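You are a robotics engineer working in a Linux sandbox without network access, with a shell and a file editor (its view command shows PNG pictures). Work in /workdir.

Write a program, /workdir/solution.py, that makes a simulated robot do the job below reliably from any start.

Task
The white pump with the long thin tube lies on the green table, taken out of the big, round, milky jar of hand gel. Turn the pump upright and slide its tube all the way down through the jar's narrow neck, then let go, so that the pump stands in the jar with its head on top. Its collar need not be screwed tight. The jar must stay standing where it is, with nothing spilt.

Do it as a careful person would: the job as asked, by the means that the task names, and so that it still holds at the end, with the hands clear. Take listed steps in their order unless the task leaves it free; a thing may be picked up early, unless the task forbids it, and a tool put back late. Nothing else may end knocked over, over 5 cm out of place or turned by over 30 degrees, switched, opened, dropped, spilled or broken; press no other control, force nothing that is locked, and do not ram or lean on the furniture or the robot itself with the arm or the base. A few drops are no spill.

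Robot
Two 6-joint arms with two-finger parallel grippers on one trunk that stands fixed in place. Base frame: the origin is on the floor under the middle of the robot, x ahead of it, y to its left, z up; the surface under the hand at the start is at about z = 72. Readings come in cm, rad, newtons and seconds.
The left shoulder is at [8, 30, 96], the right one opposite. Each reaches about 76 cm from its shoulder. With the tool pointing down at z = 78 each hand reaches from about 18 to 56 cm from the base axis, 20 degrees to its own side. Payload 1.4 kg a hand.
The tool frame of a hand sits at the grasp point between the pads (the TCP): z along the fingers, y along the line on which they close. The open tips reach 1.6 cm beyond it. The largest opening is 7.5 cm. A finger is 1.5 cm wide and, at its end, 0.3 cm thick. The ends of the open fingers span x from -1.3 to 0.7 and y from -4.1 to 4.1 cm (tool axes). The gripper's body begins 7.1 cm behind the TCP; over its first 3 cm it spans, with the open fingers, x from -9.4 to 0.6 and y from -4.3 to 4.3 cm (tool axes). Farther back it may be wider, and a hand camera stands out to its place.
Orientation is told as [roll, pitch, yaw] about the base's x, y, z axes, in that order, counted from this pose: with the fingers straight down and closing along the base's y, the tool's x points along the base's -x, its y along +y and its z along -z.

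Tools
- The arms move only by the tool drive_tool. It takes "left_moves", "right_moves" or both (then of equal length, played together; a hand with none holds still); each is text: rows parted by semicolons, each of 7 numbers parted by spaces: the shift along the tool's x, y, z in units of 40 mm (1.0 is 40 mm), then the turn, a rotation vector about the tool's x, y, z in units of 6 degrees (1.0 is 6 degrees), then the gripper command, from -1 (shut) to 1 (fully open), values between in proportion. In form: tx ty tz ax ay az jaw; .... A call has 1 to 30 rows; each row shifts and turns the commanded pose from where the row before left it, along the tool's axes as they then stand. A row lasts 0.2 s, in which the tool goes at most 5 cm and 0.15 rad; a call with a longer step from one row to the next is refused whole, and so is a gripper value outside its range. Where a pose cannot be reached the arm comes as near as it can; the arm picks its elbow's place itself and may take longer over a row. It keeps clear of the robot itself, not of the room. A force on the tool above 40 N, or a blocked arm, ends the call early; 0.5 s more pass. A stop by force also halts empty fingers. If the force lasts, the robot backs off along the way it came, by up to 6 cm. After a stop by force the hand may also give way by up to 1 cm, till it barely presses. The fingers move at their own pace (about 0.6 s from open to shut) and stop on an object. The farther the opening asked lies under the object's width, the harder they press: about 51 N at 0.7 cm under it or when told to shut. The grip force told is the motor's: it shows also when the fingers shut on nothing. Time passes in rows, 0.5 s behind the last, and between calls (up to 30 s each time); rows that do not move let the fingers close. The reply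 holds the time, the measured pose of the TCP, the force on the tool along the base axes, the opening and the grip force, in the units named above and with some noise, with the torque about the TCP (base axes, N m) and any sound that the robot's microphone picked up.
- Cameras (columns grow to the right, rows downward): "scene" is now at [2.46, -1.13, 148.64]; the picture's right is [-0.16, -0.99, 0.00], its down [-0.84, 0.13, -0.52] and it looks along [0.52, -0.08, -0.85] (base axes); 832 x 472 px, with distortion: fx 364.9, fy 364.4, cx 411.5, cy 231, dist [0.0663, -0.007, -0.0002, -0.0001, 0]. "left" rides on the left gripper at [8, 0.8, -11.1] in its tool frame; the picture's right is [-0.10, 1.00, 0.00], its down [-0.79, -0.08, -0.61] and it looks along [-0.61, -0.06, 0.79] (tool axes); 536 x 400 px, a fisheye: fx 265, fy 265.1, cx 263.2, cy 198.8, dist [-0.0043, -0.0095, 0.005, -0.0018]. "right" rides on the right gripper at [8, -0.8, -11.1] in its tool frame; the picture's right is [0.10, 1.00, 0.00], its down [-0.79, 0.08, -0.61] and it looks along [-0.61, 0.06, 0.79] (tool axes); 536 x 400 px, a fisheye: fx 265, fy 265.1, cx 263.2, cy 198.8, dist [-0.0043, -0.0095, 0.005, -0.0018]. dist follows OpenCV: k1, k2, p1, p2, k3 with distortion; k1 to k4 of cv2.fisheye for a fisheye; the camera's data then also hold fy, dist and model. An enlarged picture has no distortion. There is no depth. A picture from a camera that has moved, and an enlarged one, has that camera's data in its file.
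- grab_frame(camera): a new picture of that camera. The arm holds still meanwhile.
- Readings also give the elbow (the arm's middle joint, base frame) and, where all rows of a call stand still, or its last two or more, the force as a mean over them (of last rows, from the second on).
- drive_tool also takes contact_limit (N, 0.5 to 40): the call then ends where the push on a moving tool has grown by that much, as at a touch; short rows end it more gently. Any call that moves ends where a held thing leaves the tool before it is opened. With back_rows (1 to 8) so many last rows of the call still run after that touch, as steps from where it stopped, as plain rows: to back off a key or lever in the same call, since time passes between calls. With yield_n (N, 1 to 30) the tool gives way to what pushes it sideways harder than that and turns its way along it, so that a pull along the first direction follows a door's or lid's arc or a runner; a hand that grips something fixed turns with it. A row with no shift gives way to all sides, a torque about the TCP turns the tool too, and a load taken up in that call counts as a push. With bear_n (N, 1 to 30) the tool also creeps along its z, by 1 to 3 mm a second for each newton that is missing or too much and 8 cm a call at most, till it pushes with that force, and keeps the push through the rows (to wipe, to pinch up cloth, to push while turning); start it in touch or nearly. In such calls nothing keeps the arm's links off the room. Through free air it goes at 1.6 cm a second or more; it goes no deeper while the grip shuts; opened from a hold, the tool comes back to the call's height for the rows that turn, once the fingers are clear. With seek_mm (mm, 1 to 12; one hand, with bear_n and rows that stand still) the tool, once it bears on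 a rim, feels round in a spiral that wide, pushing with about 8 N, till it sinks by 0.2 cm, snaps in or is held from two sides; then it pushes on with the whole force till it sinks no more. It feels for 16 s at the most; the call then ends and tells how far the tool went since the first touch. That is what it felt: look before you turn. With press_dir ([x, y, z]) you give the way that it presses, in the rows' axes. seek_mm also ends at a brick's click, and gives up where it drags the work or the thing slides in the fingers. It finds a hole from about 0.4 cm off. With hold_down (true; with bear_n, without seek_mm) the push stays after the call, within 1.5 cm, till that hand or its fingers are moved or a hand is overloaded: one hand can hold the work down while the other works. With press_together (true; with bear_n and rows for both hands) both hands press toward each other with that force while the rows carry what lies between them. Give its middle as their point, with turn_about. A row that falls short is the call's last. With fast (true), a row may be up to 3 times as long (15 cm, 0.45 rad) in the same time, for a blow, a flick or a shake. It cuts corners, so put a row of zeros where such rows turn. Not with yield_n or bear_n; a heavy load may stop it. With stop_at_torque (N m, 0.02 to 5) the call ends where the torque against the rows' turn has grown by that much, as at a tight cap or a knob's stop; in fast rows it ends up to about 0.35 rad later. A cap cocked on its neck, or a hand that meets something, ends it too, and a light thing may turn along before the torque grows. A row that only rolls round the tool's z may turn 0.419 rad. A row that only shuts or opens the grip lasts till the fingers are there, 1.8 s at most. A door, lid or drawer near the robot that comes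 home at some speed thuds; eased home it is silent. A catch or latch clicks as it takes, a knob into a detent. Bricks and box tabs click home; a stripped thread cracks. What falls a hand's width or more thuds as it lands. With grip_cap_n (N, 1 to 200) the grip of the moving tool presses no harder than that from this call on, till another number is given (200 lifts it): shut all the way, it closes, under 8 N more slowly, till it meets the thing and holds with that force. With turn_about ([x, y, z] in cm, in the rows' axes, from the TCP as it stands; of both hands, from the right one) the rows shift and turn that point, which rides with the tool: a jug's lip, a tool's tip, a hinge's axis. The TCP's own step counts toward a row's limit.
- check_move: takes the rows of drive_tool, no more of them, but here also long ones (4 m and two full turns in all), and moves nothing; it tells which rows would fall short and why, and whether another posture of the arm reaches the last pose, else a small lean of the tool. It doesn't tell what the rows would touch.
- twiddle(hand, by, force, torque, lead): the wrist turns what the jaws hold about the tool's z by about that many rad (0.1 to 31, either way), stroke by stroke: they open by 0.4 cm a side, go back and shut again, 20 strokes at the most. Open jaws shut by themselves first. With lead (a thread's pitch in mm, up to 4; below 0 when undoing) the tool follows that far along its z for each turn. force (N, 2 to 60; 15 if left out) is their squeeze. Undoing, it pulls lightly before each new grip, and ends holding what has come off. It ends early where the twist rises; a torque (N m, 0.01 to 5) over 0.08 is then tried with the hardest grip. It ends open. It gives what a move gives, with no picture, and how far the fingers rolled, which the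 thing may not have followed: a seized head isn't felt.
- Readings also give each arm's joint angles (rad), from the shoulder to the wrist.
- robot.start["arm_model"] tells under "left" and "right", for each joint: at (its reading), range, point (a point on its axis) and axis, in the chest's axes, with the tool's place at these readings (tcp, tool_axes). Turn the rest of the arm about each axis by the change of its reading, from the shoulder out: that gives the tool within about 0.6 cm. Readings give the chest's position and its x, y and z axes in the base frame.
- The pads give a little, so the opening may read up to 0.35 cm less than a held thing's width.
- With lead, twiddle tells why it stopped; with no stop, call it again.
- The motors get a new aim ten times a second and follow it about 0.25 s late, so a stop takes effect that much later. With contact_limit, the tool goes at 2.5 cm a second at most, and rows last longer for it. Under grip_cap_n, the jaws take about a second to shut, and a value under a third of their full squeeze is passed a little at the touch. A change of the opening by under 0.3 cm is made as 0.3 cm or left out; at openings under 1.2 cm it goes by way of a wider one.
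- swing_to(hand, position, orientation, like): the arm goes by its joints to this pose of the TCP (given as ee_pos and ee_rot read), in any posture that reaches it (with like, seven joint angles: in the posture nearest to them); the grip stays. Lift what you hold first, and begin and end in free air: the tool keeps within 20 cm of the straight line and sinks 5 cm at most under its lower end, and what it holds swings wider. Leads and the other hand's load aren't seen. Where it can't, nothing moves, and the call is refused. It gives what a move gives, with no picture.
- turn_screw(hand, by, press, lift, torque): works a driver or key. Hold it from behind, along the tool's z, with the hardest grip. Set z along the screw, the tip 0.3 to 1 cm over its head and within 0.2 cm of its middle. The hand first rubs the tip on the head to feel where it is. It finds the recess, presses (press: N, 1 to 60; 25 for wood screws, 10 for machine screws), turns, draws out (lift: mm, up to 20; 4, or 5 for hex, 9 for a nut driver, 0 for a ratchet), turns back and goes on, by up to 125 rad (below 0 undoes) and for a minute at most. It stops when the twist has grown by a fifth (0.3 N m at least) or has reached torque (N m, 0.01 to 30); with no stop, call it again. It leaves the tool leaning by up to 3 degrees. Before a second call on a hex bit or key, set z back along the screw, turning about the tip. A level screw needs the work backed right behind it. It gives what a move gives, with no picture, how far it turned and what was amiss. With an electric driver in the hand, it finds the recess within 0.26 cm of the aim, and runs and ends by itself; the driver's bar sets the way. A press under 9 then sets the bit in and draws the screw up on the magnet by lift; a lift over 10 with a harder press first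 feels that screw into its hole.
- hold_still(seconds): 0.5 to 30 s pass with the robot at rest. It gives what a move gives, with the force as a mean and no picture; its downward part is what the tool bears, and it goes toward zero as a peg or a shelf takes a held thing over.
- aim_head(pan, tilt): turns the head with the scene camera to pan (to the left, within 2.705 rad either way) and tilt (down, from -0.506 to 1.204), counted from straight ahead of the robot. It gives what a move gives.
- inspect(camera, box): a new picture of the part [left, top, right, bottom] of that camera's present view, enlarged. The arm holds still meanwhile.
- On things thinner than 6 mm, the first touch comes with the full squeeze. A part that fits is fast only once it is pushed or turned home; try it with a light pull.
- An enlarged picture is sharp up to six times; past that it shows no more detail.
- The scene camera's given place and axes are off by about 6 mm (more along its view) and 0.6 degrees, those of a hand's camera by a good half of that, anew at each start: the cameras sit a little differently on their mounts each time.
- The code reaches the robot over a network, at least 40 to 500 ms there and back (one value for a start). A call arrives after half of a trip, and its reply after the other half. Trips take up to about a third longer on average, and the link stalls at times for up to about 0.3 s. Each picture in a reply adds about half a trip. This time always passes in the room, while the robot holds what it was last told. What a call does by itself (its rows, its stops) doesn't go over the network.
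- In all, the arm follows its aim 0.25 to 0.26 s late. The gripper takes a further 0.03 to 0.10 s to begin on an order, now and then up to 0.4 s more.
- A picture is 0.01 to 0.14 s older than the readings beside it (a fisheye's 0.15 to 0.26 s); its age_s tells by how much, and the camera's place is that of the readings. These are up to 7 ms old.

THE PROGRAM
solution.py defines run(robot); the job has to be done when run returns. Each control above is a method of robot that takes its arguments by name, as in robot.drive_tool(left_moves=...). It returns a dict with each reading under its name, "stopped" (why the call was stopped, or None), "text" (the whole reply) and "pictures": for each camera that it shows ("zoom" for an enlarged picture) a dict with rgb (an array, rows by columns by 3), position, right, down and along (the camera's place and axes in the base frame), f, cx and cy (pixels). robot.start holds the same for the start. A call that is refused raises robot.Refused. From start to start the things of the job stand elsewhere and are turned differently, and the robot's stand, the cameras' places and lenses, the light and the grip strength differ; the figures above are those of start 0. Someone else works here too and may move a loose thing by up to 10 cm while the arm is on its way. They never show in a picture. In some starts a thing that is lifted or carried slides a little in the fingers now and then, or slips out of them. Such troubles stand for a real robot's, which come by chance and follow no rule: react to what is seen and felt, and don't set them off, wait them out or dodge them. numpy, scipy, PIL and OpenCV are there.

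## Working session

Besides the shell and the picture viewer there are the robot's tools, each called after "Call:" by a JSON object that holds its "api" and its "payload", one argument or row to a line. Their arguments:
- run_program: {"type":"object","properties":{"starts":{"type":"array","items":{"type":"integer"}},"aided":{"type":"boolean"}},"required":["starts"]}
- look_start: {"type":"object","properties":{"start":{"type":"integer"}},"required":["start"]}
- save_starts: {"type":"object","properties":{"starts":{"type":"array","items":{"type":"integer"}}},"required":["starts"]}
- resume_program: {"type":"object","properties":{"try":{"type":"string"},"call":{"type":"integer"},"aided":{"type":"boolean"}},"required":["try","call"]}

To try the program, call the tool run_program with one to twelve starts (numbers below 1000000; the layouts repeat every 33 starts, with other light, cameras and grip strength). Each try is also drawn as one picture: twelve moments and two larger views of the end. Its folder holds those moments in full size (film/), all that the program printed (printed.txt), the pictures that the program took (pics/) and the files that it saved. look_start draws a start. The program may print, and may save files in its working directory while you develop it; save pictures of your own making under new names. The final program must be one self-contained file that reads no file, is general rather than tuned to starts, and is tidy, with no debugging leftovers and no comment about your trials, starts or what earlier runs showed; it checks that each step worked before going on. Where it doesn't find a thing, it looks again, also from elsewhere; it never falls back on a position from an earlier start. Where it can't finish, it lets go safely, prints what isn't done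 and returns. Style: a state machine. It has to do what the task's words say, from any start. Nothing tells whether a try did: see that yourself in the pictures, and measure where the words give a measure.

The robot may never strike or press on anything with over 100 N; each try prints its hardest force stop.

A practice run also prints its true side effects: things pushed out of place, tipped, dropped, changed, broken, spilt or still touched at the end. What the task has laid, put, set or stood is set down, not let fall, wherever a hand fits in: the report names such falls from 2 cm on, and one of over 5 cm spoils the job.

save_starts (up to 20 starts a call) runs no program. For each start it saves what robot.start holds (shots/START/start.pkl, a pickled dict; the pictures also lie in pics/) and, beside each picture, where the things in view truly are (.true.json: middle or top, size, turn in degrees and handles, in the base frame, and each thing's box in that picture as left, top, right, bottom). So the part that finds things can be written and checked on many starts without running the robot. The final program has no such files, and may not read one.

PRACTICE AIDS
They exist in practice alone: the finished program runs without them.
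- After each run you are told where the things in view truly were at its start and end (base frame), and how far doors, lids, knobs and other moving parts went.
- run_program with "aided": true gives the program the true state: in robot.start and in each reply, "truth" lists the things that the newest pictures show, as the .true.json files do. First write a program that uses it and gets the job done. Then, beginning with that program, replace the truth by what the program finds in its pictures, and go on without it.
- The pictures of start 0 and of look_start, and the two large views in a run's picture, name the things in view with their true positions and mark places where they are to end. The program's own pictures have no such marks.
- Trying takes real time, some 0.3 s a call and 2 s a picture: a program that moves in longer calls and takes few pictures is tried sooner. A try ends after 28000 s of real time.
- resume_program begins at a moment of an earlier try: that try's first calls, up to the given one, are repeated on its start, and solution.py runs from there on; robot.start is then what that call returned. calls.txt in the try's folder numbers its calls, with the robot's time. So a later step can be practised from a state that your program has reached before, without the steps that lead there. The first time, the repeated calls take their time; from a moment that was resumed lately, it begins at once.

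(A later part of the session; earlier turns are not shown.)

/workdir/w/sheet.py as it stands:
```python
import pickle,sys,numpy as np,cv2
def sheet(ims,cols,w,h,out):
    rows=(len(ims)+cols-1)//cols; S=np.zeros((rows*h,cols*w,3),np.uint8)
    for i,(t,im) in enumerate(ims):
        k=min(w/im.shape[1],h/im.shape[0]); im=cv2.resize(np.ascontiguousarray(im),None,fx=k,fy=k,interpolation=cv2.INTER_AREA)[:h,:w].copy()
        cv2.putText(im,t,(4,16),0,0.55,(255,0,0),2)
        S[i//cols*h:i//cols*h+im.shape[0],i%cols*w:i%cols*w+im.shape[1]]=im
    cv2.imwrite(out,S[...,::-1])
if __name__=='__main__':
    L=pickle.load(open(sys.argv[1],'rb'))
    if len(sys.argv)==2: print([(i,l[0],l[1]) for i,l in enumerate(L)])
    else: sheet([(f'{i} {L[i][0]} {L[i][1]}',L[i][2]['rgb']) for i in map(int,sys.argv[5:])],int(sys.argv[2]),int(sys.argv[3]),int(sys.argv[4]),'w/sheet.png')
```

```bash
cd /workdir && cp solution.py w/fallback_022.py && cat runs/021_start0/dbg.txt | cut -c1-220 | tail -150
```

```text
     . 148 [50.1, -5.4, 91.48] [5.5, 2.8, -0.9] 4.71
     . 149 [50.09, -5.42, 91.47] [6.1, 3.4, -1.8] 4.71
     . 150 [50.03, -5.56, 91.39] [4.5, 3.7, -1.0] 4.71
     . 151 [49.7, -5.77, 91.46] [3.5, 2.4, 2.1] 4.71
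   ! 152 right 165.9 None ['the right forearm leant on something, up to 11 N'] [49.54, -5.23, 92.12] gap 4.71
   ! 153 right 166.7 None ['the right forearm leant on something, up to 14 N'] [50.21, -4.98, 93.57] gap 4.71
   ! 154 right 167.5 None ['the right forearm leant on something, up to 14 N'] [50.01, -5.08, 92.97] gap 4.71
   ! 155 right 168.3 None ['the right forearm leant on something, up to 15 N'] [50.06, -5.11, 92.94] gap 4.71
   ! 156 right 169.1 None ['the right forearm leant on something, up to 16 N'] [50.06, -5.11, 92.96] gap 4.71
   ! 157 right 170.3 None ['the right forearm leant on something, up to 15 N'] [49.0, -5.46, 91.93] gap 4.71
  56 c158 view_by_jar J m=0.65 d=[-0.44 -0.31 -0.02] 0.1deg 0.2s
  57 c159 view_by_jar J m=0.73 d=[-0.45 -0.24  0.  ] 0.0deg 0.3s
  58 c159 see_over_jar P m=0.60 d=[0.36 0.34 0.01] 0.7deg per [0.63 0.55] head 0.55 rel [-0.55  0.02 21.44] [0.07 0.02] ERR [ 0.2  -0.2  -0.34] [ 0.01 -0.  ] 0.6s
     . 160 [48.82, -5.51, 93.96] [0.9, 1.3, -3.5] 4.71
  59 c161 view_by_jar J m=0.67 d=[ 0.02  0.   -0.02] 0.1deg 0.2s
  60 c162 view_by_jar J m=0.74 d=[ 0.01 -0.02 -0.02] 0.0deg 0.1s
  61 c162 see_over_jar P m=0.66 d=[-0.04 -0.01 -0.04] 0.3deg per [0.66 0.62] head 0.57 rel [-0.76 -0.04 23.43] [0.08 0.02] ERR [ 0.22 -0.22 -0.24] [ 0.01 -0.01] 0.6s
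STATE seat t 172.8 call 162 gaps 7.49 4.71
     . 163 [49.97, -4.89, 94.7] [-3.6, -1.4, -2.2] 4.71
     . 164 [49.89, -4.93, 93.61] [-3.1, -2.8, -0.2] 4.71
  62 c165 view_by_jar J m=0.66 d=[-0.01 -0.    0.  ] 0.0deg 0.2s
  63 c166 view_by_jar J m=0.75 d=[ 0.01 -0.01 -0.02] 0.0deg 0.1s
  64 c166 see_over_jar P m=0.58 d=[ 0.19 -0.04  0.14] 0.8deg per [0.51 0.59] head 0.50 rel [ 0.54  0.78 23.29] [0.1  0.22] ERR [ 0.21 -0.22 -0.16] [0.01 0.01] 0.4s
     . 167 [50.25, -4.75, 93.63] [0.8, -0.8, 1.9] 4.71
     . 168 [49.75, -4.9, 92.39] [-1.7, -1.4, 1.1] 4.71
     . 169 [49.71, -4.81, 92.33] [-1.1, -0.3, 2.2] 4.71
     . 170 [49.8, -4.75, 91.83] [1.0, 1.2, 2.5] 4.71
     . 171 [49.75, -4.8, 91.67] [-3.0, -1.6, 2.5] 4.71
     . 172 [49.83, -4.95, 91.64] [2.8, 1.9, 1.5] 4.71
     . 173 [49.74, -5.14, 91.66] [6.8, 4.0, -1.0] 4.71
     . 174 [49.68, -5.8, 91.71] [6.5, 3.1, -0.9] 4.71
     . 175 [49.65, -5.79, 91.68] [4.4, 3.3, -3.0] 4.71
     . 176 [49.56, -5.75, 91.66] [9.0, 3.2, -1.9] 4.71
     . 177 [49.27, -6.01, 91.74] [4.9, 1.9, -0.4] 4.71
   ! 178 right 187.0 None ['the right forearm leant on something, up to 4 N'] [48.85, -5.59, 91.76] gap 4.71
   ! 179 right 187.8 None ['the right forearm leant on something, up to 11 N'] [49.54, -5.22, 93.51] gap 4.71
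   ! 180 right 188.6 None ['the right forearm leant on something, up to 11 N'] [49.37, -5.44, 92.75] gap 4.71
   ! 181 right 189.4 None ['the right forearm leant on something, up to 11 N'] [49.54, -5.53, 92.72] gap 4.71
   ! 182 right 190.2 None ['the right forearm leant on something, up to 15 N'] [49.67, -5.52, 92.83] gap 4.71
   ! 183 right 191.4 None ['the right forearm leant on something, up to 15 N'] [48.64, -5.4, 91.88] gap 4.71
  65 c184 view_by_jar J m=0.64 d=[-0.48 -0.25  0.  ] 0.2deg 0.3s
  66 c185 view_by_jar J m=0.71 d=[-0.5  -0.22  0.01] 0.1deg 0.1s
  67 c185 see_over_jar P m=0.60 d=[ 0.35  0.34 -0.07] 1.0deg per [0.62 0.55] head 0.57 rel [-0.42  0.33 21.41] [0.07 0.01] ERR [ 0.21 -0.12 -0.27] [ 0.01 -0.01] 0.5s
     . 186 [48.48, -5.36, 93.79] [-2.9, -1.6, -1.5] 4.71
  68 c187 view_by_jar J m=0.66 d=[-0.    0.01  0.02] 0.1deg 0.3s
  69 c188 view_by_jar J m=0.75 d=[ 0.01 -0.02 -0.02] 0.1deg 0.1s
  70 c188 see_over_jar P m=0.63 d=[-0.03  0.02  0.02] 0.4deg per [0.63 0.58] head 0.55 rel [-0.59  0.39 23.34] [0.08 0.02] ERR [ 0.19 -0.13 -0.23] [ 0. -0.] 0.5s
STATE seat t 193.7 call 188 gaps 7.49 4.71
     . 189 [49.55, -5.36, 94.07] [-1.9, -1.2, -1.4] 4.71
     . 190 [49.44, -5.14, 94.07] [0.2, -1.0, -0.3] 4.71
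  71 c191 view_by_jar J m=0.65 d=[-0.02 -0.02 -0.  ] 0.1deg 0.3s
  72 c192 view_by_jar J m=0.73 d=[ 0.01 -0.    0.  ] 0.0deg 0.1s
  73 c192 see_over_jar P m=0.59 d=[ 0.24 -0.12  0.06] 1.1deg per [0.54 0.59] head 0.49 rel [ 0.64  0.77 23.68] [0.11 0.19] ERR [ 0.28 -0.17 -0.19] [ 0.02 -0.01] 0.5s
     . 193 [49.49, -4.97, 93.65] [1.9, -0.3, 2.7] 4.71
     . 194 [49.19, -5.11, 92.68] [0.2, -0.5, 1.6] 4.71
     . 195 [49.31, -5.04, 92.27] [-0.3, -0.2, 2.0] 4.71
     . 196 [49.26, -5.08, 91.99] [0.8, -0.4, 1.4] 4.71
     . 197 [49.35, -5.07, 91.61] [3.6, 0.5, 2.2] 4.71
     . 198 [49.41, -5.29, 91.55] [3.1, 2.1, -1.7] 4.71
     . 199 [49.21, -5.47, 91.6] [6.3, 2.1, -0.8] 4.71
     . 200 [49.1, -5.84, 91.74] [6.0, 3.0, -1.7] 4.71
     . 201 [49.08, -5.88, 91.73] [6.6, 4.2, -2.3] 4.71
     . 202 [49.05, -6.11, 91.7] [10.9, 3.1, -2.6] 4.71
     . 203 [48.74, -6.33, 91.83] [5.0, 1.8, 0.7] 4.71
     . 204 [48.0, -5.76, 91.7] [1.2, 0.9, 2.7] 4.71
   ! 205 right 209.2 None ['the right forearm leant on something, up to 11 N'] [48.83, -5.64, 92.94] gap 4.71
   ! 206 right 210.0 None ['the right forearm leant on something, up to 11 N'] [48.78, -5.67, 92.33] gap 4.71
   ! 207 right 210.8 None ['the right forearm leant on something, up to 12 N'] [49.23, -5.57, 92.51] gap 4.71
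   ! 208 right 211.6 None ['the right forearm leant on something, up to 14 N'] [49.37, -5.47, 92.84] gap 4.71
   ! 209 right 212.8 None ['the right forearm leant on something, up to 14 N'] [48.35, -5.82, 91.81] gap 4.71
  74 c210 view_by_jar J m=0.62 d=[-0.1  -0.27 -0.07] 0.1deg 0.2s
  75 c211 view_by_jar J m=0.73 d=[-0.19 -0.26  0.05] 0.1deg 0.2s
  76 c211 see_over_jar P m=0.61 d=[-0.06  0.43 -0.06] 1.2deg per [0.67 0.52] head 0.58 rel [-0.59  0.24 21.36] [0.04 0.02] ERR [ 0.15 -0.24 -0.23] [ 0.   -0.01] 0.5s
     . 212 [48.21, -5.92, 93.86] [-0.4, -0.3, -3.2] 4.71
  77 c213 view_by_jar J m=0.64 d=[ 0.04  0.01 -0.05] 0.1deg 0.2s
  78 c214 view_by_jar J m=0.74 d=[ 0.   -0.03 -0.03] 0.0deg 0.2s
  79 c214 see_over_jar P m=0.63 d=[-0.03  0.04  0.  ] 0.6deg per [0.65 0.58] head 0.56 rel [-0.75  0.19 23.41] [0.05 0.03] ERR [ 0.19 -0.2  -0.28] [ 0.01 -0.  ] 0.5s
STATE seat t 215.1 call 214 gaps 7.49 4.71
     . 215 [49.35, -5.64, 94.48] [-7.2, -3.7, -1.6] 4.71
     . 216 [49.4, -5.64, 93.62] [-4.0, -2.0, -0.6] 4.71
  80 c217 view_by_jar J m=0.64 d=[ 0.01 -0.   -0.04] 0.1deg 0.2s
  81 c218 view_by_jar J m=0.74 d=[ 0.   -0.02 -0.01] 0.0deg 0.2s
  82 c218 see_over_jar P m=0.55 d=[ 0.16 -0.06  0.19] 0.6deg per [0.51 0.55] head 0.48 rel [ 0.69  0.68 23.27] [0.12 0.2 ] ERR [ 0.12 -0.15 -0.17] [0.01 0.  ] 0.6s
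     . 219 [49.53, -5.42, 93.64] [2.8, -0.3, 1.5] 4.71
     . 220 [49.1, -5.5, 92.55] [2.4, -0.8, 1.3] 4.71
     . 221 [49.12, -5.29, 92.32] [0.3, -0.7, 2.1] 4.71
     . 222 [49.14, -5.33, 91.85] [-1.5, -0.9, 1.3] 4.71
     . 223 [49.25, -5.44, 91.61] [-0.2, -0.4, 1.8] 4.71
     . 224 [49.28, -5.51, 91.55] [2.9, 1.9, 0.7] 4.71
     . 225 [49.06, -6.0, 91.62] [6.9, 2.1, -0.9] 4.71
     . 226 [48.97, -6.33, 91.7] [3.8, 2.9, -2.9] 4.71
     . 227 [48.96, -6.33, 91.68] [1.0, 2.2, -3.3] 4.71
     . 228 [48.95, -6.48, 91.7] [8.1, 4.4, -1.8] 4.71
     . 229 [48.54, -6.68, 91.79] [4.7, 3.4, 1.1] 4.71
     . 230 [48.22, -6.19, 91.67] [0.9, 0.6, 3.6] 4.71
   ! 231 right 230.5 None ['the right forearm leant on something, up to 7 N'] [48.7, -6.07, 92.4] gap 4.71
   ! 232 right 231.3 None ['the right forearm leant on something, up to 11 N'] [48.9, -6.02, 92.36] gap 4.71
   ! 233 right 232.1 None ['the right forearm leant on something, up to 11 N'] [48.99, -5.91, 92.28] gap 4.71
   ! 234 right 232.9 None ['the right forearm leant on something, up to 11 N'] [49.07, -5.98, 92.19] gap 4.71
   ! 235 right 233.9 None ['the right forearm leant on something, up to 11 N'] [48.72, -6.13, 91.72] gap 4.71
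  83 c236 view_by_jar J m=0.56 d=[-0.41 -0.38  0.02] 0.2deg 0.2s
  84 c237 view_by_jar J m=0.75 d=[-0.41 -0.31  0.04] 0.1deg 0.2s
  85 c237 see_over_jar P m=0.62 d=[ 0.26  0.47 -0.13] 0.7deg per [0.66 0.55] head 0.56 rel [ 0.14  0.34 21.34] [0.03 0.01] ERR [ 0.15 -0.1  -0.26] [ 0. -0.] 0.6s
STATE release t 233.9 call 237 gaps 7.49 4.71
STATE check t 242.7 call 241 gaps 7.49 7.49
  86 c242 view_by_jar J m=0.53 d=[-0.17 -0.18  0.21] 0.3deg 0.2s
  87 c243 view_by_jar J m=0.72 d=[-0.01  0.01  0.  ] 0.0deg 0.2s
  88 c243 check P m=0.66 d=[-0.12  0.94  0.27] 20.6deg per [0.69 0.57] head 0.55 rel [-0.12  0.94 20.87] [-0.08  0.34] ERR [ 0.14 -0.12 -0.09] [ 0.01 -0.  ] 2.3s
STATE regrip t 242.7 call 243 gaps 7.49 7.49
  89 c246 see_from_hand P m=0.51 d=[-1.29  0.06 -1.01] 6.9deg err [ 0.26  0.99 -1.1 ] 7.3 0.9s
  90 c246 polished P m=0.51 d=[-0.   -0.01  0.  ] 0.0deg err [ 0.26  0.98 -1.09] 7.4 0.3s
  91 c246 polished P m=0.51 d=[0. 0. 0.] 0.0deg err [ 0.26  0.98 -1.09] 7.4 0.3s
  92 c249 see_from_hand P m=0.62 d=[-0.08 -0.64 -0.26] 4.7deg err [ 0.18  0.34 -1.36] 6.3 0.3s
  93 c253 see_from_hand P m=0.59 d=[0.17 0.13 0.2 ] 1.1deg err [ 0.35  0.48 -1.16] 7.3 0.4s
  94 c257 see_swung P m=0.60 d=[-0.    0.21  0.01] 1.8deg err [ 0.52  0.69 -1.1 ] 5.7 1.1s
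  95 c258 view_by_jar J m=0.64 d=[-0.09 -0.03  0.15] 0.4deg 0.2s
  96 c259 view_by_jar J m=0.75 d=[-0.02 -0.01 -0.01] 0.0deg 0.2s
  97 c259 see_over_jar P m=0.56 d=[ 0.13 -0.42 -0.14] 1.7deg per [0.44 0.55] head 0.46 rel [-0.48  0.73 22.55] [-0.05  0.35] ERR [ 0.33 -0.26 -0.24] [0.02 0.01] 1.3s
STATE seat t 261.3 call 259 gaps 7.49 4.64
     . 260 [48.33, -5.63, 94.59] [-5.3, -1.8, 0.1] 4.64
     . 261 [48.59, -5.42, 93.96] [-3.9, -0.7, -0.3] 4.64
  98 c262 view_by_jar J m=0.64 d=[-0.05 -0.03  0.08] 0.2deg 0.2s
  99 c263 view_by_jar J m=0.76 d=[ 0.   -0.   -0.01] 0.0deg 0.2s
  100 c263 see_over_jar P m=0.57 d=[-0.34  0.29  0.03] 1.4deg per [0.54 0.55] head 0.44 rel [ 0.17  1.17 23.18] [0.1  0.18] ERR [ 0.21 -0.26 -0.29] [ 0.01 -0.02] 0.5s
     . 264 [49.05, -5.62, 93.73] [-7.8, -0.5, 0.0] 4.64
     . 265 [49.1, -5.68, 93.6] [-2.4, 0.1, 1.1] 4.64
     . 266 [48.99, -5.74, 93.03] [0.3, -0.3, 2.0] 4.64
     . 267 [48.65, -5.84, 92.35] [0.7, -0.1, 2.0] 4.64
     . 268 [48.92, -5.81, 91.92] [-0.3, 0.4, 1.5] 4.64
     . 269 [48.97, -5.91, 91.77] [3.8, 1.1, 1.6] 4.64
     . 270 [48.78, -6.23, 91.76] [5.7, 3.2, 0.2] 4.64
     . 271 [48.64, -6.57, 91.75] [6.7, 3.9, -1.0] 4.64
     . 272 [48.62, -6.57, 91.73] [5.6, 4.2, -2.3] 4.64
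     . 273 [48.64, -6.63, 91.68] [5.1, 2.6, -1.2] 4.64
     . 274 [48.44, -6.93, 91.64] [7.3, 3.4, -1.1] 4.64
     . 275 [48.45, -6.99, 91.57] [3.3, 1.5, 1.1] 4.64
     . 276 [48.4, -6.88, 91.54] [3.6, 1.4, 1.4] 4.64
     . 277 [48.31, -6.68, 91.08] [0.4, -2.1, 2.5] 4.6
     . 278 [48.31, -6.65, 91.07] [-6.1, -5.1, 3.3] 4.6
     . 279 [48.44, -6.33, 91.07] [-5.7, -6.2, 4.6] 4.6
     . 280 [48.46, -6.27, 91.14] [1.4, -5.1, -1.2] 4.6
  101 c281 view_by_jar J m=0.66 d=[-0.45  0.09  0.05] 0.1deg 0.3s
  102 c282 view_by_jar J m=0.58 d=[-0.33  0.16 -0.04] 0.3deg 0.2s
  103 c282 see_over_jar P m=0.68 d=[ 0.24 -0.23 -0.01] 0.8deg per [0.75 0.6 ] head 0.59 rel [ 0.13 -0.13 20.55] [0.01 0.01] ERR [ 0.13 -0.13 -0.05] [0.01 0.01] 0.5s
STATE release t 281.8 call 282 gaps 7.49 4.6
   ! 283 right 284.6 None ['the right forearm leant on something, up to 4 N'] [47.89, -5.71, 90.81] gap 7.49
STATE check t 291.2 call 286 gaps 7.49 7.49
  104 c287 view_by_jar J m=0.66 d=[-0.01  0.06 -0.02] 0.2deg 0.3s
  105 c288 view_by_jar J m=0.63 d=[-0.03 -0.11 -0.08] 0.1deg 0.2s
  106 c288 check P m=0.70 d=[ 0.07 -0.1  -0.01] 0.9deg per [0.77 0.6 ] head 0.63 rel [ 0.07 -0.1  20.59] [ 0.   -0.01] ERR [ 0.07 -0.1  -0.01] [ 0.   -0.01] 2.1s
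```

```bash
cd /workdir && cat src/z_debug.py && cat src/f_rig.py
```

```text
# ---- development only
import pickle, time, traceback
np.set_printoptions(precision=2, suppress=True, linewidth=200)
LOG=[]; TRUTH={}; CUR={}
def say(*a): print(*a,file=CUR['f'],flush=True)
def _tp():
    if 'pump collar' not in TRUTH: return None
    c=np.array(TRUTH['pump collar']['centre'])
    if 'hand gel spout' in TRUTH: a=unit(np.array(TRUTH['hand gel spout']['pivot'])-c)
    elif 'hand gel pump' in TRUTH: a=unit(np.array(TRUTH['hand gel pump']['centre'])-c)
    else: return None
    return axis_pose(c+9.7*a,a)
def _tj():
    if 'hand gel pump jar' in TRUTH: return np.array(TRUTH['hand gel pump jar']['centre'])*[1,1,0]+72*UP
class Spy:
    def __init__(s,r): s.r=r; s.start=r.start; s.Refused=r.Refused; s.n=0
    def __getattr__(s,name):
        def call(**k):
            r=getattr(s.r,name)(**k); s.n+=1
            if r.get('truth') and r['pictures']:
                d={t['name']:t for t in r['truth']}
                if 'pump collar' in d:
                    for n in ('hand gel spout','hand gel pump'): TRUTH.pop(n,None)
                TRUTH.update(d)
            if name=='drive_tool':
                h='left' if 'left_moves' in k else 'right'
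                extra=[l[:200] for l in r['text'].split('\n') if not l.startswith(('time_s','left_','right_','chest','head pan')) and 'joints allow' not in l and 'stops so far' not in l and l.strip()]
                if extra or r['stopped']: say('   !',s.n,h,r['time_s'],r['stopped'],extra,r[h+'_ee_pos'],'gap',r[h+'_finger_gap'])
                elif CUR['state']=='seat': say('     .',s.n,r[h+'_ee_pos'],r[h+'_contact_force'],r[h+'_finger_gap'])
            return r
        return call
_locate=locate
def locate(views,drums,expected,pivot,spread,distance,lean,lean_step=3.0):
    t=time.time(); T,m=_locate(views,drums,expected,pivot,spread,distance,lean,lean_step)
    who=[f.name for f in traceback.extract_stack()[:-1] if not f.name.startswith('<')][-1]; job=CUR['job']
    if who=='find_jar': return T,m
    vs=[dict(rgb=v.rgb.astype(np.uint8),position=v.eye.copy(),right=v.T[:3,0],down=v.T[:3,1],along=v.T[:3,2],f=v.f[0],fy=v.f[1],cx=v.centre[0],cy=v.centre[1],model=v.model,dist=v.dist,hulls=list(v.hulls)) for v in views]
    for d,v in zip(vs,views):
        for old in LOG[-6:]:
            for o in old['views']:
                if o['rgb'].shape==d['rgb'].shape and np.array_equal(o['rgb'],d['rgb']): d['rgb']=o['rgb']
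    LOG.append(dict(who=who,state=CUR['state'],views=vs,drums=drums,args=(expected,pivot,spread,distance,lean,lean_step),T=T,m=m,tp=_tp(),tj=_tj(),jar=job.jar,reading={k:v for k,v in job.rig.reading.items() if k not in('pictures','truth','text')}))
    s='  %d c%d %s %s m=%.2f d=%s %.1fdeg'%(len(LOG)-1,job.rig.robot.n,who,'P' if drums is not GEL else 'J',m,T[:3,3]-expected[:3,3],np.degrees(angle_between(T[:3,2],expected[:3,2])))
    if drums is not GEL and len(views)>1:
        s+=' per %s head %.2f rel %s %s'%(np.array([agreement([v],drums,T) for v in views]),agreement(views,PUMP[2:],T),T[:3,3]-job.jar[:3,3],T[:2,2])
        if _tp() is not None and _tj() is not None: s+=' ERR %s %s'%(T[:3,3]-job.jar[:3,3]-_tp()[:3,3]+_tj(),(T-_tp())[:2,2])
    elif drums is not GEL and _tp() is not None: s+=' err %s %.1f'%((T-_tp())[:3,3],np.degrees(angle_between(T[:3,2],_tp()[:3,2])))
    say(s+' %.1fs'%(time.time()-t)); return T,m
_step=Job.step
def step(self,state):
    CUR['state']=state; CUR['seq'].append(state); say('STATE',state,'t',self.rig.reading['time_s'],'call',self.rig.robot.n,'gaps',self.left.gap,self.right.gap)
    n=_step(self,state)
    if state=='survey' and self.hold is not None: say('  jar',self.jar[:2,3],'true',_tj(),'pump',None if self.pump is None else (self.pump[:3,3],self.pump[:3,2]),'dip %.0f az %.0f'%(np.degrees(-np.arcsin(self.hold[2,2])),np.degrees(self.azimuth)))
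    if state=='take' and self.right.held is not None: say('  held',self.right.held[:3,3],self.right.held[:3,2],'planned',self.hold[:3,3],self.hold[:3,2])
    return n
Job.step=step
def run(robot):
    CUR['f']=open('dbg.txt','w'); CUR['seq']=[]; LOG.clear(); TRUTH.clear()
    CUR['job']=job=Job(Spy(robot))
    try: job.run()
    finally:
        pickle.dump(LOG,open('log.pkl','wb')); print(' '.join(CUR['seq']))


# ---------------------------------------------------------------- the robot

class Dropped(Exception):
    """The pump has left the hand that held it."""


class Blocked(Exception):
    """A move was cut short."""


class Arm:
    """One arm. held is the pump's pose in its hand, lead how far the command has run ahead of the tool."""

    def __init__(self, rig, name, side):
        self.rig, self.name, self.side = rig, name, side
        self.jaw = 1.0
        self.held, self.held_gap = None, 0.0
        self.lead = np.zeros(3)
        self.mount = Camera(rig.reading["pictures"][name]).moved(inv(self.pose))

    @property
    def pose(self):
        turns, place = (self.rig.reading[self.name + key] for key in ("_ee_rot", "_ee_pos"))
        return pose(Rotation.from_euler("xyz", turns).as_matrix() @ HOME, place)

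    @property
    def gap(self):
        return max(self.rig.reading[self.name + "_finger_gap"], 0.0)

    def balls(self, T=None):
        T = self.pose if T is None else T
        balls = arm_balls(self.side, T, self.gap)
        return balls if self.held is None else np.vstack([balls, placed(T @ self.held, PUMP_BALLS)])

    def hulls(self):
        return hand_hulls(self.pose, self.gap)

    def drive(self, steps, **options):
        rows = [(*step[:3, 3] / 4, *turn_vector(step[:3, :3]) / rad(6), self.jaw) for step in steps]
        options[self.name + "_moves"] = ";".join(" ".join("%.4f" % v for v in row) for row in rows)
        self.rig.reading = self.rig.robot.drive_tool(**options)

    def follow(self, poses, **options):
        """Drives through the poses, counted from where the tool is read to be."""
        steps = [inv(A) @ B for A, B in zip([self.pose] + poses, poses)]
        for first in range(0, len(steps), 30):
            self.drive(steps[first:first + 30], **options)
            self.rig.check_grips()
            if self.rig.reading["stopped"]:
                self.lead = np.zeros(3)
                raise Blocked(self.rig.reading["stopped"])
        self.lead = self.lead + poses[-1][:3, 3] - self.pose[:3, 3]

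    def move(self, goal, step=1.5, within=0.3, tries=1):
        """Goes straight to the goal; further tries make up for what friction leaves undone."""
        for _ in range(tries):
            self.follow(straight(self.pose, goal, step, 0.06))
            if norm(self.pose[:3, 3] - goal[:3, 3]) < within:
                break

    def touch(self, goal):
        """Goes slowly toward the goal until something is in the way."""
        with contextlib.suppress(Blocked):
            self.follow(straight(self.pose, goal, 0.5, 0.06), contact_limit=10)

    def back_off(self):
        self.move(backed(self.pose, BACK_OFF))

    def open(self, gap=OPEN_GAP):
        self.held, self.jaw = None, 2 * gap / OPEN_GAP - 1
        for _ in range(3):
            self.drive([np.eye(4)] * 3)
            if self.gap > gap - 0.6:
                break

    def shut(self):
        self.jaw = -1.0
        self.drive([np.eye(4)] * 4)

    def hold(self, held):
        self.held, self.held_gap = held, self.gap


class Rig:
    """The robot's arms and cameras."""

    def __init__(self, robot):
        self.robot, self.reading = robot, robot.start
        self.left, self.right = Arm(self, "left", LEFT), Arm(self, "right", RIGHT)
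        self.arms = {"left": self.left, "right": self.right}
        self.head = Camera(robot.start["pictures"]["scene"])

    @property
    def holder(self):
        return next((arm for arm in self.arms.values() if arm.held is not None), None)

    def other(self, arm):
        return self.right if arm is self.left else self.left

    def check_grips(self):
        arm = self.holder
        if arm is not None and arm.gap < min(arm.held_gap, 0.5) / 2:
            arm.held = None
            raise Dropped("the pump slipped out of the %s hand" % arm.name)

    def aim_head(self, pan, tilt):
        self.reading = self.robot.aim_head(pan=pan, tilt=tilt)
        self.head = self.picture("scene")
        return self.head

    def picture(self, name):
        hulls = self.left.hulls() + self.right.hulls()
        return View(self.robot.grab_frame(camera=name)["pictures"][name], hulls)

    def close_up(self, name, points, margin):
        """An enlarged picture of the points, with margin cm around them."""
        camera = self.arms[name].mount.moved(self.arms[name].pose) if name in self.arms else self.head
        uv, size = camera.project(points), np.array([camera.width, camera.height])
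        half = np.ptp(uv, axis=0) / 2 + margin * camera.pixels_per_cm(np.mean(points, 0))
        shape = np.array([1.0, 1.0]) if name in self.arms else size / size[1]
        half = shape * np.clip((half / shape).max(), size[1] / 12, size[1] / 2 - 1)
        middle = np.clip((uv.min(0) + uv.max(0)) / 2, half, size - half)
        box = [int(v) for v in (*(middle - half), *(middle + half))]
        hulls = self.left.hulls() + self.right.hulls()
        return View(self.robot.inspect(camera=name, box=box)["pictures"]["zoom"], hulls)
```

```bash
cd /workdir && grep -c "leant" runs/0{15,16,17,18,19,20,21}*/dbg.txt 2>/dev/null | grep -v ":0"; echo; grep -h "   ! " runs/0{18,19,20,21}*/dbg.txt | sed -E "s/[0-9.]+//g; s/\[[-, ]*\]//g" | sort | uniq -c | sort -rn | head -20; head -75 runs/021_start0/dbg.txt | cut -c1-200; ls runs/021_start0 runs/021_start0/film
```

```text
runs/021_start0/dbg.txt:35

     35    !  right  None ['the right forearm leant on something, up to  N']  gap 
      9    !  right  stopped in row  (right hand): the arm was blocked; the commanded pose is now the measured one ['stopped in row  (right hand): the arm was blocked; the commanded pose is now the measured one']  gap 
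      5    !  left  None ['left hand out of reach, approached as far as the arm can: row  (row : the arm is stretched; short by  cm and  rad)']  gap 
      2    !  right  stopped in row  (right hand): the force on the tool passed its limit at  N (the readings are from after the stop); the commanded pose is now the measured one ['stopped in row  (right hand): the force on the tool passed its limit at  N (the readings are from after the stop); the commanded pose is now the measured one']  gap 
      2    !  right  None ["right hand out of reach, approached as far as the arm can: row  (row : the arm can't take that pose from this posture; short by  cm and  rad)"]  gap 
      1    !  right  stopped in row  (right hand): the force on the tool changed by as much as was asked; the commanded pose now lies on the row's line, as far along as the tool got ["stopped in row  (right hand): the force on the tool changed by as much as was asked; the commanded pose now lies on the row's line, as far along as the tool got"]  gap 
      1    !  right  None ['right hand out of reach, approached as far as the arm can: row  (row : joint  at its end ( is at the shoulder); short by  cm and  rad)']  gap 
      1    !  right  None ['heard: thud, thud']  gap 
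      1    !  left  None ['left hand out of reach, approached as far as the arm can: row  (row : joint  at its end ( is at the shoulder); short by  cm and  rad)']  gap 
      1    !  left  None ['heard: thud']  gap 
STATE survey t 0.0 call 0 gaps 7.49 7.49
  0 c7 see_jar J m=0.75 d=[ 0.02  0.07 -0.18] 0.1deg 0.3s
  1 c8 see_lying_pump P m=0.79 d=[ 0.98  0.78 -0.26] 2.7deg 0.6s
  2 c8 see_lying_pump P m=0.60 d=[0.9  0.89 0.16] 6.2deg 0.4s
  jar [49.52 -5.95] true [50.3 -5.2 72. ] pump (array([70.62, 11.79, 74.09]), array([ 0.85,  0.5 , -0.16])) dip 30 az 63
STATE pick t 9.6 call 8 gaps 7.49 7.49
  3 c11 see_from_hand P m=0.70 d=[ 1.25  0.6  -1.29] 1.2deg err [-0.04 -0.44 -1.45] 1.0 0.9s
  4 c14 see_from_hand P m=0.60 d=[0.44 0.31 0.22] 0.1deg err [ 0.4  -0.13 -1.23] 1.0 0.2s
   ! 16 left 25.3 None ['left hand out of reach, approached as far as the arm can: row 1 (row 1: the arm is stretched; short by 0.5 cm and 0.0 rad)'] [62.93, 7.18, 75.17] gap 4.48
   ! 17 left 26.1 None ['left hand out of reach, approached as far as the arm can: row 1 (row 1: the arm is stretched; short by 0.4 cm and 0.0 rad)'] [62.89, 7.16, 74.93] gap 4.48
STATE offer t 29.3 call 19 gaps 0.38 7.49
STATE take t 39.8 call 23 gaps 0.38 7.49
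  5 c24 see_swung P m=0.62 d=[-0.21  0.39 -1.49] 5.9deg err [ 0.45  0.01 -1.41] 5.8 1.0s
  6 c28 see_from_hand P m=0.63 d=[0.16 0.28 0.22] 3.4deg err [ 0.6   0.29 -1.19] 7.8 0.4s
  7 c30 see_from_hand P m=0.69 d=[0.2  0.34 0.35] 2.7deg err [ 0.81  0.64 -0.84] 5.7 0.3s
  8 c37 see_swung P m=0.60 d=[0.21 0.13 0.16] 0.8deg err [ 1.01  0.78 -0.68] 5.6 0.9s
  held [-1.27  0.27  0.  ] [-0.86 -0.   -0.52] planned [-0.52  0.    0.  ] [-0.87  0.   -0.5 ]
STATE hover t 53.7 call 37 gaps 4.48 4.6
  9 c40 view_by_jar J m=0.68 d=[-1.03 -0.32 -0.79] 2.2deg 0.6s
STATE aim t 62.2 call 42 gaps 7.49 4.6
  10 c43 view_by_jar J m=0.75 d=[-0.01 -0.04 -0.03] 0.1deg 0.2s
  11 c44 view_by_jar J m=0.67 d=[-0.   -0.04 -0.04] 0.0deg 0.2s
  12 c44 see_over_jar P m=0.78 d=[-1.13 -1.24  0.7 ] 5.6deg per [0.75 0.72] head 0.16 rel [-1.18 -1.24 42.75] [-0.1   0.01] ERR [ 0.3   0.01 -0.48] [ 0.01 -0.  ] 1.3s
  13 c47 view_by_jar J m=0.74 d=[ 0.01 -0.   -0.03] 0.1deg 0.3s
  14 c48 view_by_jar J m=0.66 d=[ 0.01 -0.   -0.02] 0.0deg 0.2s
  15 c48 see_over_jar P m=0.77 d=[ 0.08 -0.23 -0.07] 0.3deg per [0.79 0.71] head 0.42 rel [ 0.12 -0.16 40.56] [-0.01 -0.  ] ERR [ 0.23  0.04 -0.44] [ 0.02 -0.  ] 0.5s
STATE lower t 66.2 call 48 gaps 7.49 4.6
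  16 c51 view_by_jar J m=0.75 d=[-0.    0.01 -0.03] 0.0deg 0.2s
  17 c52 view_by_jar J m=0.66 d=[ 0.04 -0.02 -0.05] 0.0deg 0.2s
  18 c52 see_over_jar P m=0.75 d=[-0.02 -0.04  0.04] 0.1deg per [0.79 0.67] head 0.39 rel [-0.06  0.06 35.51] [0.01 0.  ] ERR [ 0.24 -0.04 -0.29] [0.01 0.  ] 0.5s
  19 c55 view_by_jar J m=0.75 d=[ 0.02  0.01 -0.01] 0.0deg 0.3s
  20 c56 view_by_jar J m=0.65 d=[0.   0.02 0.02] 0.0deg 0.3s
  21 c56 see_over_jar P m=0.70 d=[-0.11  0.07  0.13] 0.2deg per [0.71 0.66] head 0.38 rel [-0.04  0.06 30.1 ] [-0.01 -0.  ] ERR [ 0.18 -0.04 -0.2 ] [ 0.01 -0.  ] 0.7s
  22 c59 view_by_jar J m=0.73 d=[0.01 0.   0.01] 0.0deg 0.3s
  23 c60 view_by_jar J m=0.66 d=[0.01 0.02 0.03] 0.0deg 0.1s
  24 c60 see_over_jar P m=0.63 d=[-0.1   0.04  0.05] 0.1deg per [0.54 0.63] head 0.40 rel [-0.14  0.05 24.15] [-0. -0.] ERR [ 0.1  -0.05 -0.25] [ 0.01 -0.  ] 0.5s
STATE release t 80.6 call 61 gaps 7.49 4.6
STATE check t 88.0 call 65 gaps 7.49 7.49
  25 c66 view_by_jar J m=0.57 d=[ 0.08 -0.04  0.12] 0.1deg 0.2s
  26 c67 view_by_jar J m=0.64 d=[ 0.05 -0.2  -0.1 ] 0.4deg 0.2s
  27 c67 check P m=0.66 d=[1.01 0.27 0.19] 20.6deg per [0.69 0.6 ] head 0.57 rel [ 1.01  0.27 20.79] [0.33 0.13] ERR [-0.   -0.11 -0.17] [-0.   -0.01] 2.4s
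STATE regrip t 88.0 call 67 gaps 7.49 7.49
  28 c70 see_from_hand P m=0.67 d=[ 1.01  1.64 -1.17] 7.2deg err [ 0.23  0.77 -1.34] 7.3 1.1s
  29 c74 see_from_hand P m=0.58 d=[-0.04 -0.33  0.06] 3.9deg err [ 0.18  0.45 -1.29] 5.9 0.4s
  30 c77 see_from_hand P m=0.66 d=[0.16 0.12 0.14] 0.5deg err [ 0.35  0.57 -1.15] 6.1 0.3s
  31 c83 see_swung P m=0.64 d=[0.17 0.23 0.15] 5.5deg err [ 0.34  0.56 -1.08] 6.3 1.0s
  32 c84 view_by_jar J m=0.61 d=[ 0.02  0.   -0.02] 0.1deg 0.3s
  33 c85 view_by_jar J m=0.70 d=[ 0.01 -0.04 -0.09] 0.4deg 0.2s
  34 c85 see_over_jar P m=0.58 d=[ 0.01  0.05 -0.12] 0.6deg per [0.52 0.57] head 0.51 rel [ 1.06  0.43 22.82] [0.27 0.21] ERR [ 0.04 -0.17 -0.18] [-0.01  0.  ] 1.5s
STATE seat t 108.0 call 85 gaps 7.49 4.71
     . 86 [51.1, -4.02, 94.12] [4.8, 1.0, -0.9] 4.71
  35 c87 view_by_jar J m=0.63 d=[-0.  0. -0.] 0.2deg 0.3s
  36 c88 view_by_jar J m=0.72 d=[ 0.03 -0.06 -0.11] 0.2deg 0.2s
  37 c88 see_over_jar P m=0.57 d=[ 0.02 -0.04  0.31] 0.7deg per [0.46 0.6 ] head 0.48 rel [ 0.56  0.81 23.64] [0.12 0.19] ERR [ 0.12 -0.16 -0.21] [0. 0.] 0.6s
     . 89 [51.13, -4.04, 93.86] [2.5, 0.7, -0.7] 4.71
     . 90 [51.01, -3.85, 93.32] [0.0, -1.0, 1.1] 4.71
     . 91 [51.0, -3.96, 92.46] [-2.5, -1.5, 0.8] 4.71
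     . 92 [50.97, -4.0, 91.99] [-0.1, -1.0, 1.9] 4.71
     . 93 [51.1, -3.98, 91.6] [0.2, 0.4, 1.0] 4.71
     . 94 [51.14, -4.15, 91.51] [3.3, 1.6, 1.2] 4.71
     . 95 [51.02, -4.41, 91.49] [5.6, 3.1, -0.9] 4.71
     . 96 [50.83, -4.88, 91.56] [5.4, 3.1, -3.5] 4.71
     . 97 [50.79, -4.84, 91.56] [7.5, 3.2, -4.5] 4.71
     . 98 [50.71, -5.02, 91.57] [10.9, 5.5, -2.5] 4.71
     . 99 [50.42, -5.13, 91.64] [5.2, 1.9, -0.4] 4.71
   ! 100 right 123.6 None ['the right forearm leant on something, up to 8 N'] [50.19, -4.59, 92.4] gap 4.71
   ! 101 right 124.4 None ['the right forearm leant on something, up to 14 N'] [50.52, -4.57, 93.19] gap 4.71
   ! 102 right 125.2 None ['the right forearm leant on something, up to 12 N'] [50.65, -4.62, 93.29] gap 4.71
   ! 103 right 126.0 None ['the right forearm leant on something, up to 12 N'] [50.71, -4.66, 93.26] gap 4.71
   ! 104 right 126.8 None ['the right forearm leant on something, up to 13 N'] [50.6, -4.7, 92.99] gap 4.71
   ! 105 right 127.8 None ['the right forearm leant on something, up to 12 N'] [49.76, -5.03, 91.89] gap 4.71
  38 c106 view_by_jar J m=0.63 d=[-0.28 -0.16  0.01] 0.2deg 0.2s
  39 c107 view_by_jar J m=0.73 d=[-0.27 -0.16 -0.02] 0.2deg 0.2s
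  40 c107 see_over_jar P m=0.61 d=[0.07 0.31 0.2 ] 0.6deg per [0.64 0.56] head 0.56 rel [-0.77 -0.12 21.35] [0.08 0.02] ERR [ 0.18 -0.11 -0.32] [ 0.01 -0.01] 0.8s
     . 108 [49.7, -4.99, 94.04] [-1.7, 0.2, -3.5] 4.71
runs/021_start0:
calls.txt
dbg.txt
film
film.png
log.pkl
pics
printed.txt
solution.py

runs/021_start0/film:
00_0s.png
01_18s.png
02_46s.png
03_63s.png
04_81s.png
05_106s.png
06_125s.png
07_155s.png
08_182s.png
09_213s.png
10_263s.png
11_298s.png
```

View /workdir/runs/021_start0/film.png

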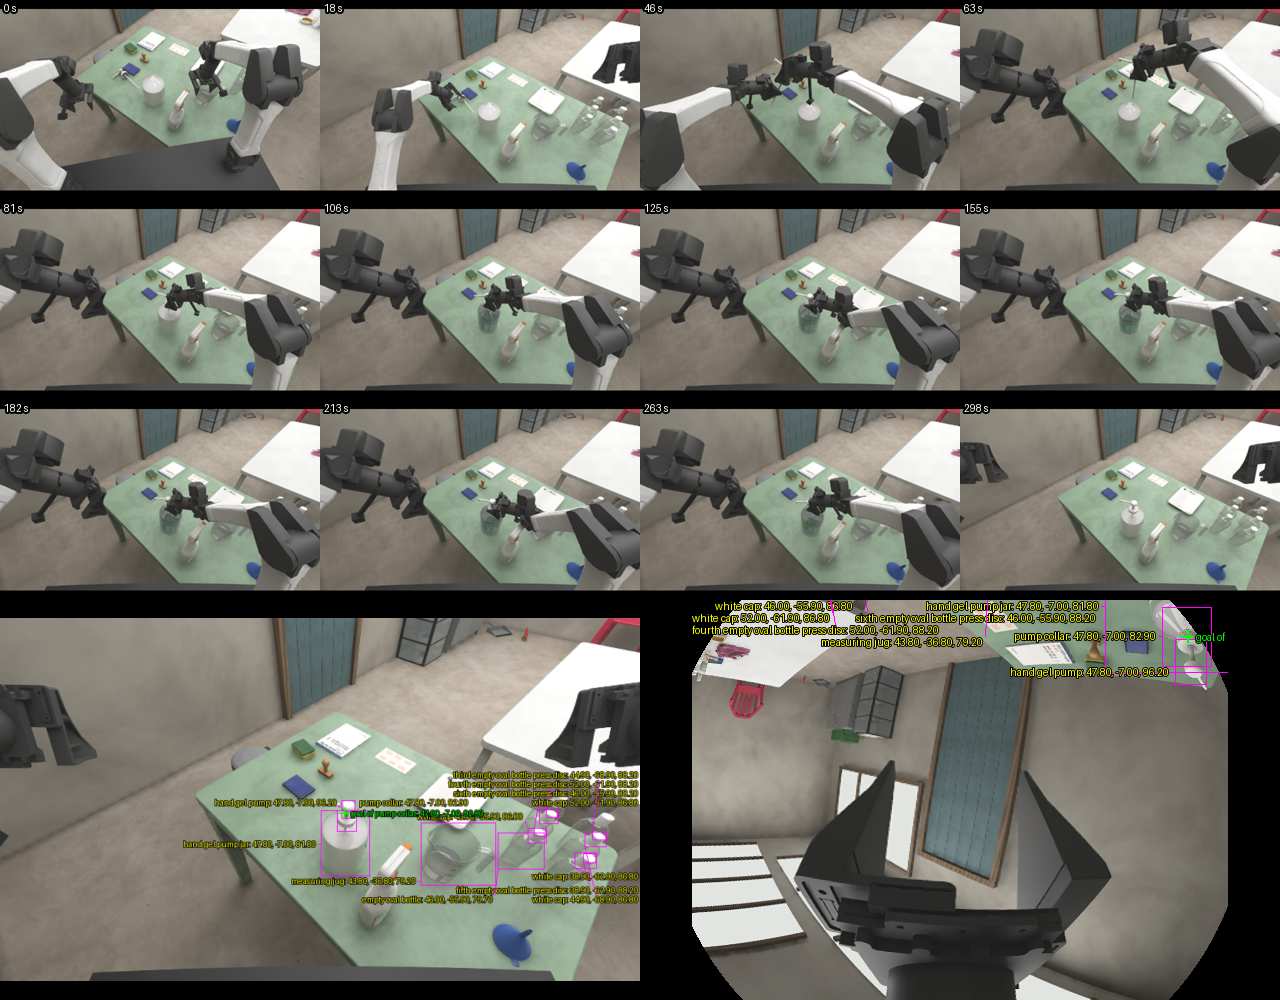

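```bash
cd /workdir && cat src/b_arm.py && cat w/dev.py && sed -n 1,200p runs/021_start0/calls.txt | sed -n 96,108p | cut -c1-400
```

```text
# ---------------------------------------------------------------- shapes of the things and of the arms

# Cylinders (radius, from, to) along the pump's axis, counted from the collar's top toward the head.
TUBE_TIP, COLLAR_RIM = -19.0, -1.6
PUMP = [(0.23, TUBE_TIP, -0.3), (2.34, COLLAR_RIM, 0.0), (0.49, 0.0, 3.6), (1.62, 3.6, 4.55)]
PUMP_BALLS = np.array([[0, 0, -0.8, 2.6], [0, 0, 4, 2.0]] + [[0, 0, z, 0.8] for z in np.linspace(TUBE_TIP, -4, 7)])
COLLAR_GRIP = -0.6

# The gel in the jar, counted from the jar's foot; the clear shoulder and neck above it hardly show.
GEL = [(6.22, 0.3, 15.1)]
JAR_RADIUS, NECK_TOP, SEATED = 6.4, 20.0, 20.6

UPPER_ARM, FOREARM, ELBOW_OFFSET = 26.4, np.hypot(24.5, 6.0), np.arctan2(6.0, 24.5)
WRIST_LINK, WRIST_TO_TOOL = 7.4, np.array([4.4, 0.0, 16.63])
JOINT_LOW = np.array([-2.5, -1.535, ELBOW_OFFSET, -1.535, -1.535, -2.059])
JOINT_HIGH = np.array([2.5, 2.059, 3.054, 1.535, 1.535, 2.059])
OPEN_GAP = 7.5


def arm_base(side):
    return np.array([6.0, 30.0 * side, 96.0])


def joints_for(side, T):
    """Base yaw, shoulder, elbow, wrist pitch, wrist yaw and roll for a tool pose; None out of reach."""
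    x, z = T[:3, 0], T[:3, 2]
    wrist = apply(T, -WRIST_TO_TOOL) - arm_base(side)
    yaw = bearing(wrist)
    out, left = heading(yaw), heading(yaw + np.pi / 2)
    pitch = np.arctan2(-z[2], z @ out)
    r, h = wrist @ out - 2 - WRIST_LINK * np.cos(pitch), wrist[2] + WRIST_LINK * np.sin(pitch)
    d = np.hypot(r, h)
    if not 5 < d < UPPER_ARM + FOREARM:
        return None
    shoulder = np.arctan2(r, h) - np.arccos((UPPER_ARM ** 2 + d * d - FOREARM ** 2) / (2 * UPPER_ARM * d))
    elbow = np.arccos((d * d - UPPER_ARM ** 2 - FOREARM ** 2) / (2 * UPPER_ARM * FOREARM)) + ELBOW_OFFSET
    under = -np.sin(pitch) * out - np.cos(pitch) * UP
    return np.array([yaw, shoulder, elbow, pitch - shoulder - elbow + np.pi / 2,
                     np.arcsin(np.clip(z @ left, -1, 1)), np.arctan2(-under @ T[:3, 1], under @ x)])


def skeleton(side, q):
    """The tool pose and the places of shoulder, elbow, wrist pitch joint and wrist."""
    out = heading(q[0])

    def dipped(angle):
        return np.cos(angle) * out - np.sin(angle) * UP

    pitch = q[1] + q[2] + q[3] - np.pi / 2
    chain = np.cumsum([arm_base(side) + 2 * out, UPPER_ARM * dipped(q[1] - np.pi / 2),
                       FOREARM * dipped(q[1] + q[2] - np.pi / 2 - ELBOW_OFFSET), WRIST_LINK * dipped(pitch)], 0)
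    R = facing(q[0], pitch) @ turn([-q[4], 0, 0]) @ turn([0, 0, q[5]])
    return pose(R, chain[3] + R @ WRIST_TO_TOOL), chain


def slack(side, *poses):
    """How far the joints stay from their ends at all these poses; 15 cm of spare reach count as one rad."""
    least = np.inf
    for T in poses:
        q = joints_for(side, T)
        if q is None:
            return -1.0
        spare = (UPPER_ARM + FOREARM) * (1 - np.cos((q[2] - ELBOW_OFFSET) / 2))
        least = min(least, (q - JOINT_LOW).min(), (JOINT_HIGH - q).min(), spare / 15)
    return least


def joint_path(side, A, B, step=3.0, swing=0.12):
    """Tool poses on the way from A to B when all joints turn evenly."""
    qa, qb = joints_for(side, A), joints_for(side, B)
    if qa is None or qb is None:
        return straight(A, B, step, swing)
    poses = [skeleton(side, qa + (qb - qa) * k)[0] for k in np.linspace(0, 1, 9)]
    need = max(max(norm(a[:3, 3] - b[:3, 3]) / step, norm(turn_vector(a[:3, :3].T @ b[:3, :3])) / swing)
               for a, b in zip(poses, poses[1:]))
    return [skeleton(side, qa + (qb - qa) * k)[0] for k in np.linspace(0, 1, int(8 * need) + 2)[1:]]


def placed(T, balls):
    return np.c_[apply(T, balls[:, :3]), balls[:, 3]]


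def finger_balls(gap):
    return np.array([[x, s * (gap / 2 + y), z, r] for s in (-1, 1) for x, y, z, r in
                     ((-0.3, 0.2, 0.7, 1.0), (-0.9, 0.5, -2.2, 1.8), (-1.5, 0.6, -5.8, 2.3), (-5.5, 0.6, -6.2, 2.3))])


def arm_balls(side, T, gap=OPEN_GAP):
    """Balls (x, y, z, radius) that cover fingers, hand, camera, wrist and forearm, in that order."""
    hand = np.array([[-1.8, 2.4, -9, 2.7], [-1.8, -2.4, -9, 2.7], [-7, 2.4, -9, 2.9], [-7, -2.4, -9, 2.9],
                     [-4.4, 0, -13, 3.6], [-4.4, 0, -17, 4.0], [8.4, 0.8 * side, -11.8, 2.1], [3.5, 0, -12.5, 1.6]])
    balls = placed(T, np.vstack([finger_balls(gap), hand]))
    q = joints_for(side, T)
    if q is None:
        return balls
    _, elbow, pitch_joint, wrist = skeleton(side, q)[1]
    links = [(wrist + pitch_joint) / 2] + [pitch_joint + k * (elbow - pitch_joint) for k in np.linspace(0, 1, 6)]
    return np.vstack([balls, np.c_[links, np.full(len(links), 4.5)]])


def hand_hulls(T, gap):
    """Plane equations of the convex parts of a hand, to tell what they hide."""
    parts = [[(x, y, z) for x in (-9.4, 1.0) for y in (-5.0, 5.0) for z in (-7.1, -10.5)],
             [(x, y, z) for x in (-7.8, -1.0) for y in (-3.4, 3.4) for z in (-10.5, -22.0)]]
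    for s in (-1, 1):
        inner = s * (gap / 2 + 0.03)
        parts.append([(x, inner + s * y, 1.9) for x in (-1.3, 0.7) for y in (0, 0.4)]
                     + [(x, inner + s * y, z) for x in (-9.4, 0.8) for y in (0, 3.0) for z in (-5.5, -7.1)])
    return [ConvexHull(apply(T, part)).equations for part in parts]


def forearm_hulls(side, T):
    """The same for wrist and forearm."""
    q = joints_for(side, T)
    if q is None:
        return []
    _, elbow, pitch_joint, wrist = skeleton(side, q)[1]
    corners = 4.5 * unit(list(itertools.product((-1, 1), repeat=3)) + list(np.eye(3)) + list(-np.eye(3)))
    return [ConvexHull(np.vstack([pitch_joint + corners, end + corners])).equations for end in (elbow, wrist)]


def gel_hull(jar):
    radius, low, high = GEL[0]
    ring = [radius * heading(a) + h * UP for a in np.arange(12) * np.pi / 6 for h in (low, high)]
    return ConvexHull(apply(jar, ring)).equations


def ball_distance(a, b):
    return (norm(a[:, None, :3] - b[None, :, :3], axis=2) - a[:, None, 3] - b[None, :, 3]).min()

import glob,pickle,sys,json,time
exec(''.join(open(f).read() for f in sorted(glob.glob('/workdir/src/[a-y]_*.py'))))
np.set_printoptions(precision=2,suppress=True,linewidth=170)
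sys.path.insert(0,'/workdir/w')
from sheet import sheet
def true_pump(tr):
    d={t['name']:t for t in tr}
    if 'pump collar' not in d: return None
    c=np.array(d['pump collar']['centre'])
    if 'hand gel spout' in d: a=unit(np.array(d['hand gel spout']['pivot'])-c)
    elif 'hand gel pump' in d: a=unit(np.array(d['hand gel pump']['centre'])-c)
    else: return None
    return axis_pose(c+9.7*a,a)
def true_jar(tr):
    d={t['name']:t for t in tr}
    if 'hand gel pump jar' in d: c=d['hand gel pump jar']['centre']; return pose(np.eye(3),[c[0],c[1],72])
def overlay(view,items,k=1,crop=None):
    im=cv2.resize(view.rgb.astype(np.uint8),None,fx=k,fy=k,interpolation=cv2.INTER_CUBIC)
    alluv=[]
    for drums,T,col in items:
        if T is None: continue
        _,uv,n,_=outline(view,drums,T); alluv.append(uv)
        for u,v in (uv+0.5)*k-0.5: cv2.circle(im,(int(round(u)),int(round(v))),1 if k>1.5 else 0,col,-1)
    if crop is not None:
        uv=np.vstack(alluv)
        if len(uv):
            a=np.maximum((uv.min(0)-crop)*k,0).astype(int); b=((uv.max(0)+crop)*k).astype(int); im=im[a[1]:b[1],a[0]:b[0]]
    return im
def rpose(r,h): return pose(Rotation.from_euler('xyz',r[h+'_ee_rot']).as_matrix()@HOME, r[h+'_ee_pos'])
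def hulls_of(r): return [p for h in ('left','right') for p in hand_hulls(rpose(r,h),r[h+'_finger_gap'])]
def hand_from_hull(H,Rread):
    n=H[:,:3]; ax=[]; off=[]
    for k in range(3):
        i=np.argmax(n@Rread[:,k]); ax.append(n[i]); off.append(-H[i,3]-(1.0,5.0,-7.1)[k])
    R=np.array(ax).T
    return pose(R,R@np.array(off))
96 120.4 s drive_tool
97 121.2 s drive_tool
98 122.0 s drive_tool
99 122.8 s drive_tool
100 123.6 s drive_tool
101 124.4 s drive_tool
102 125.2 s drive_tool
103 126.0 s drive_tool
104 126.8 s drive_tool
105 127.8 s drive_tool
106 127.9 s inspect
107 128.3 s inspect
108 130.3 s drive_tool
```

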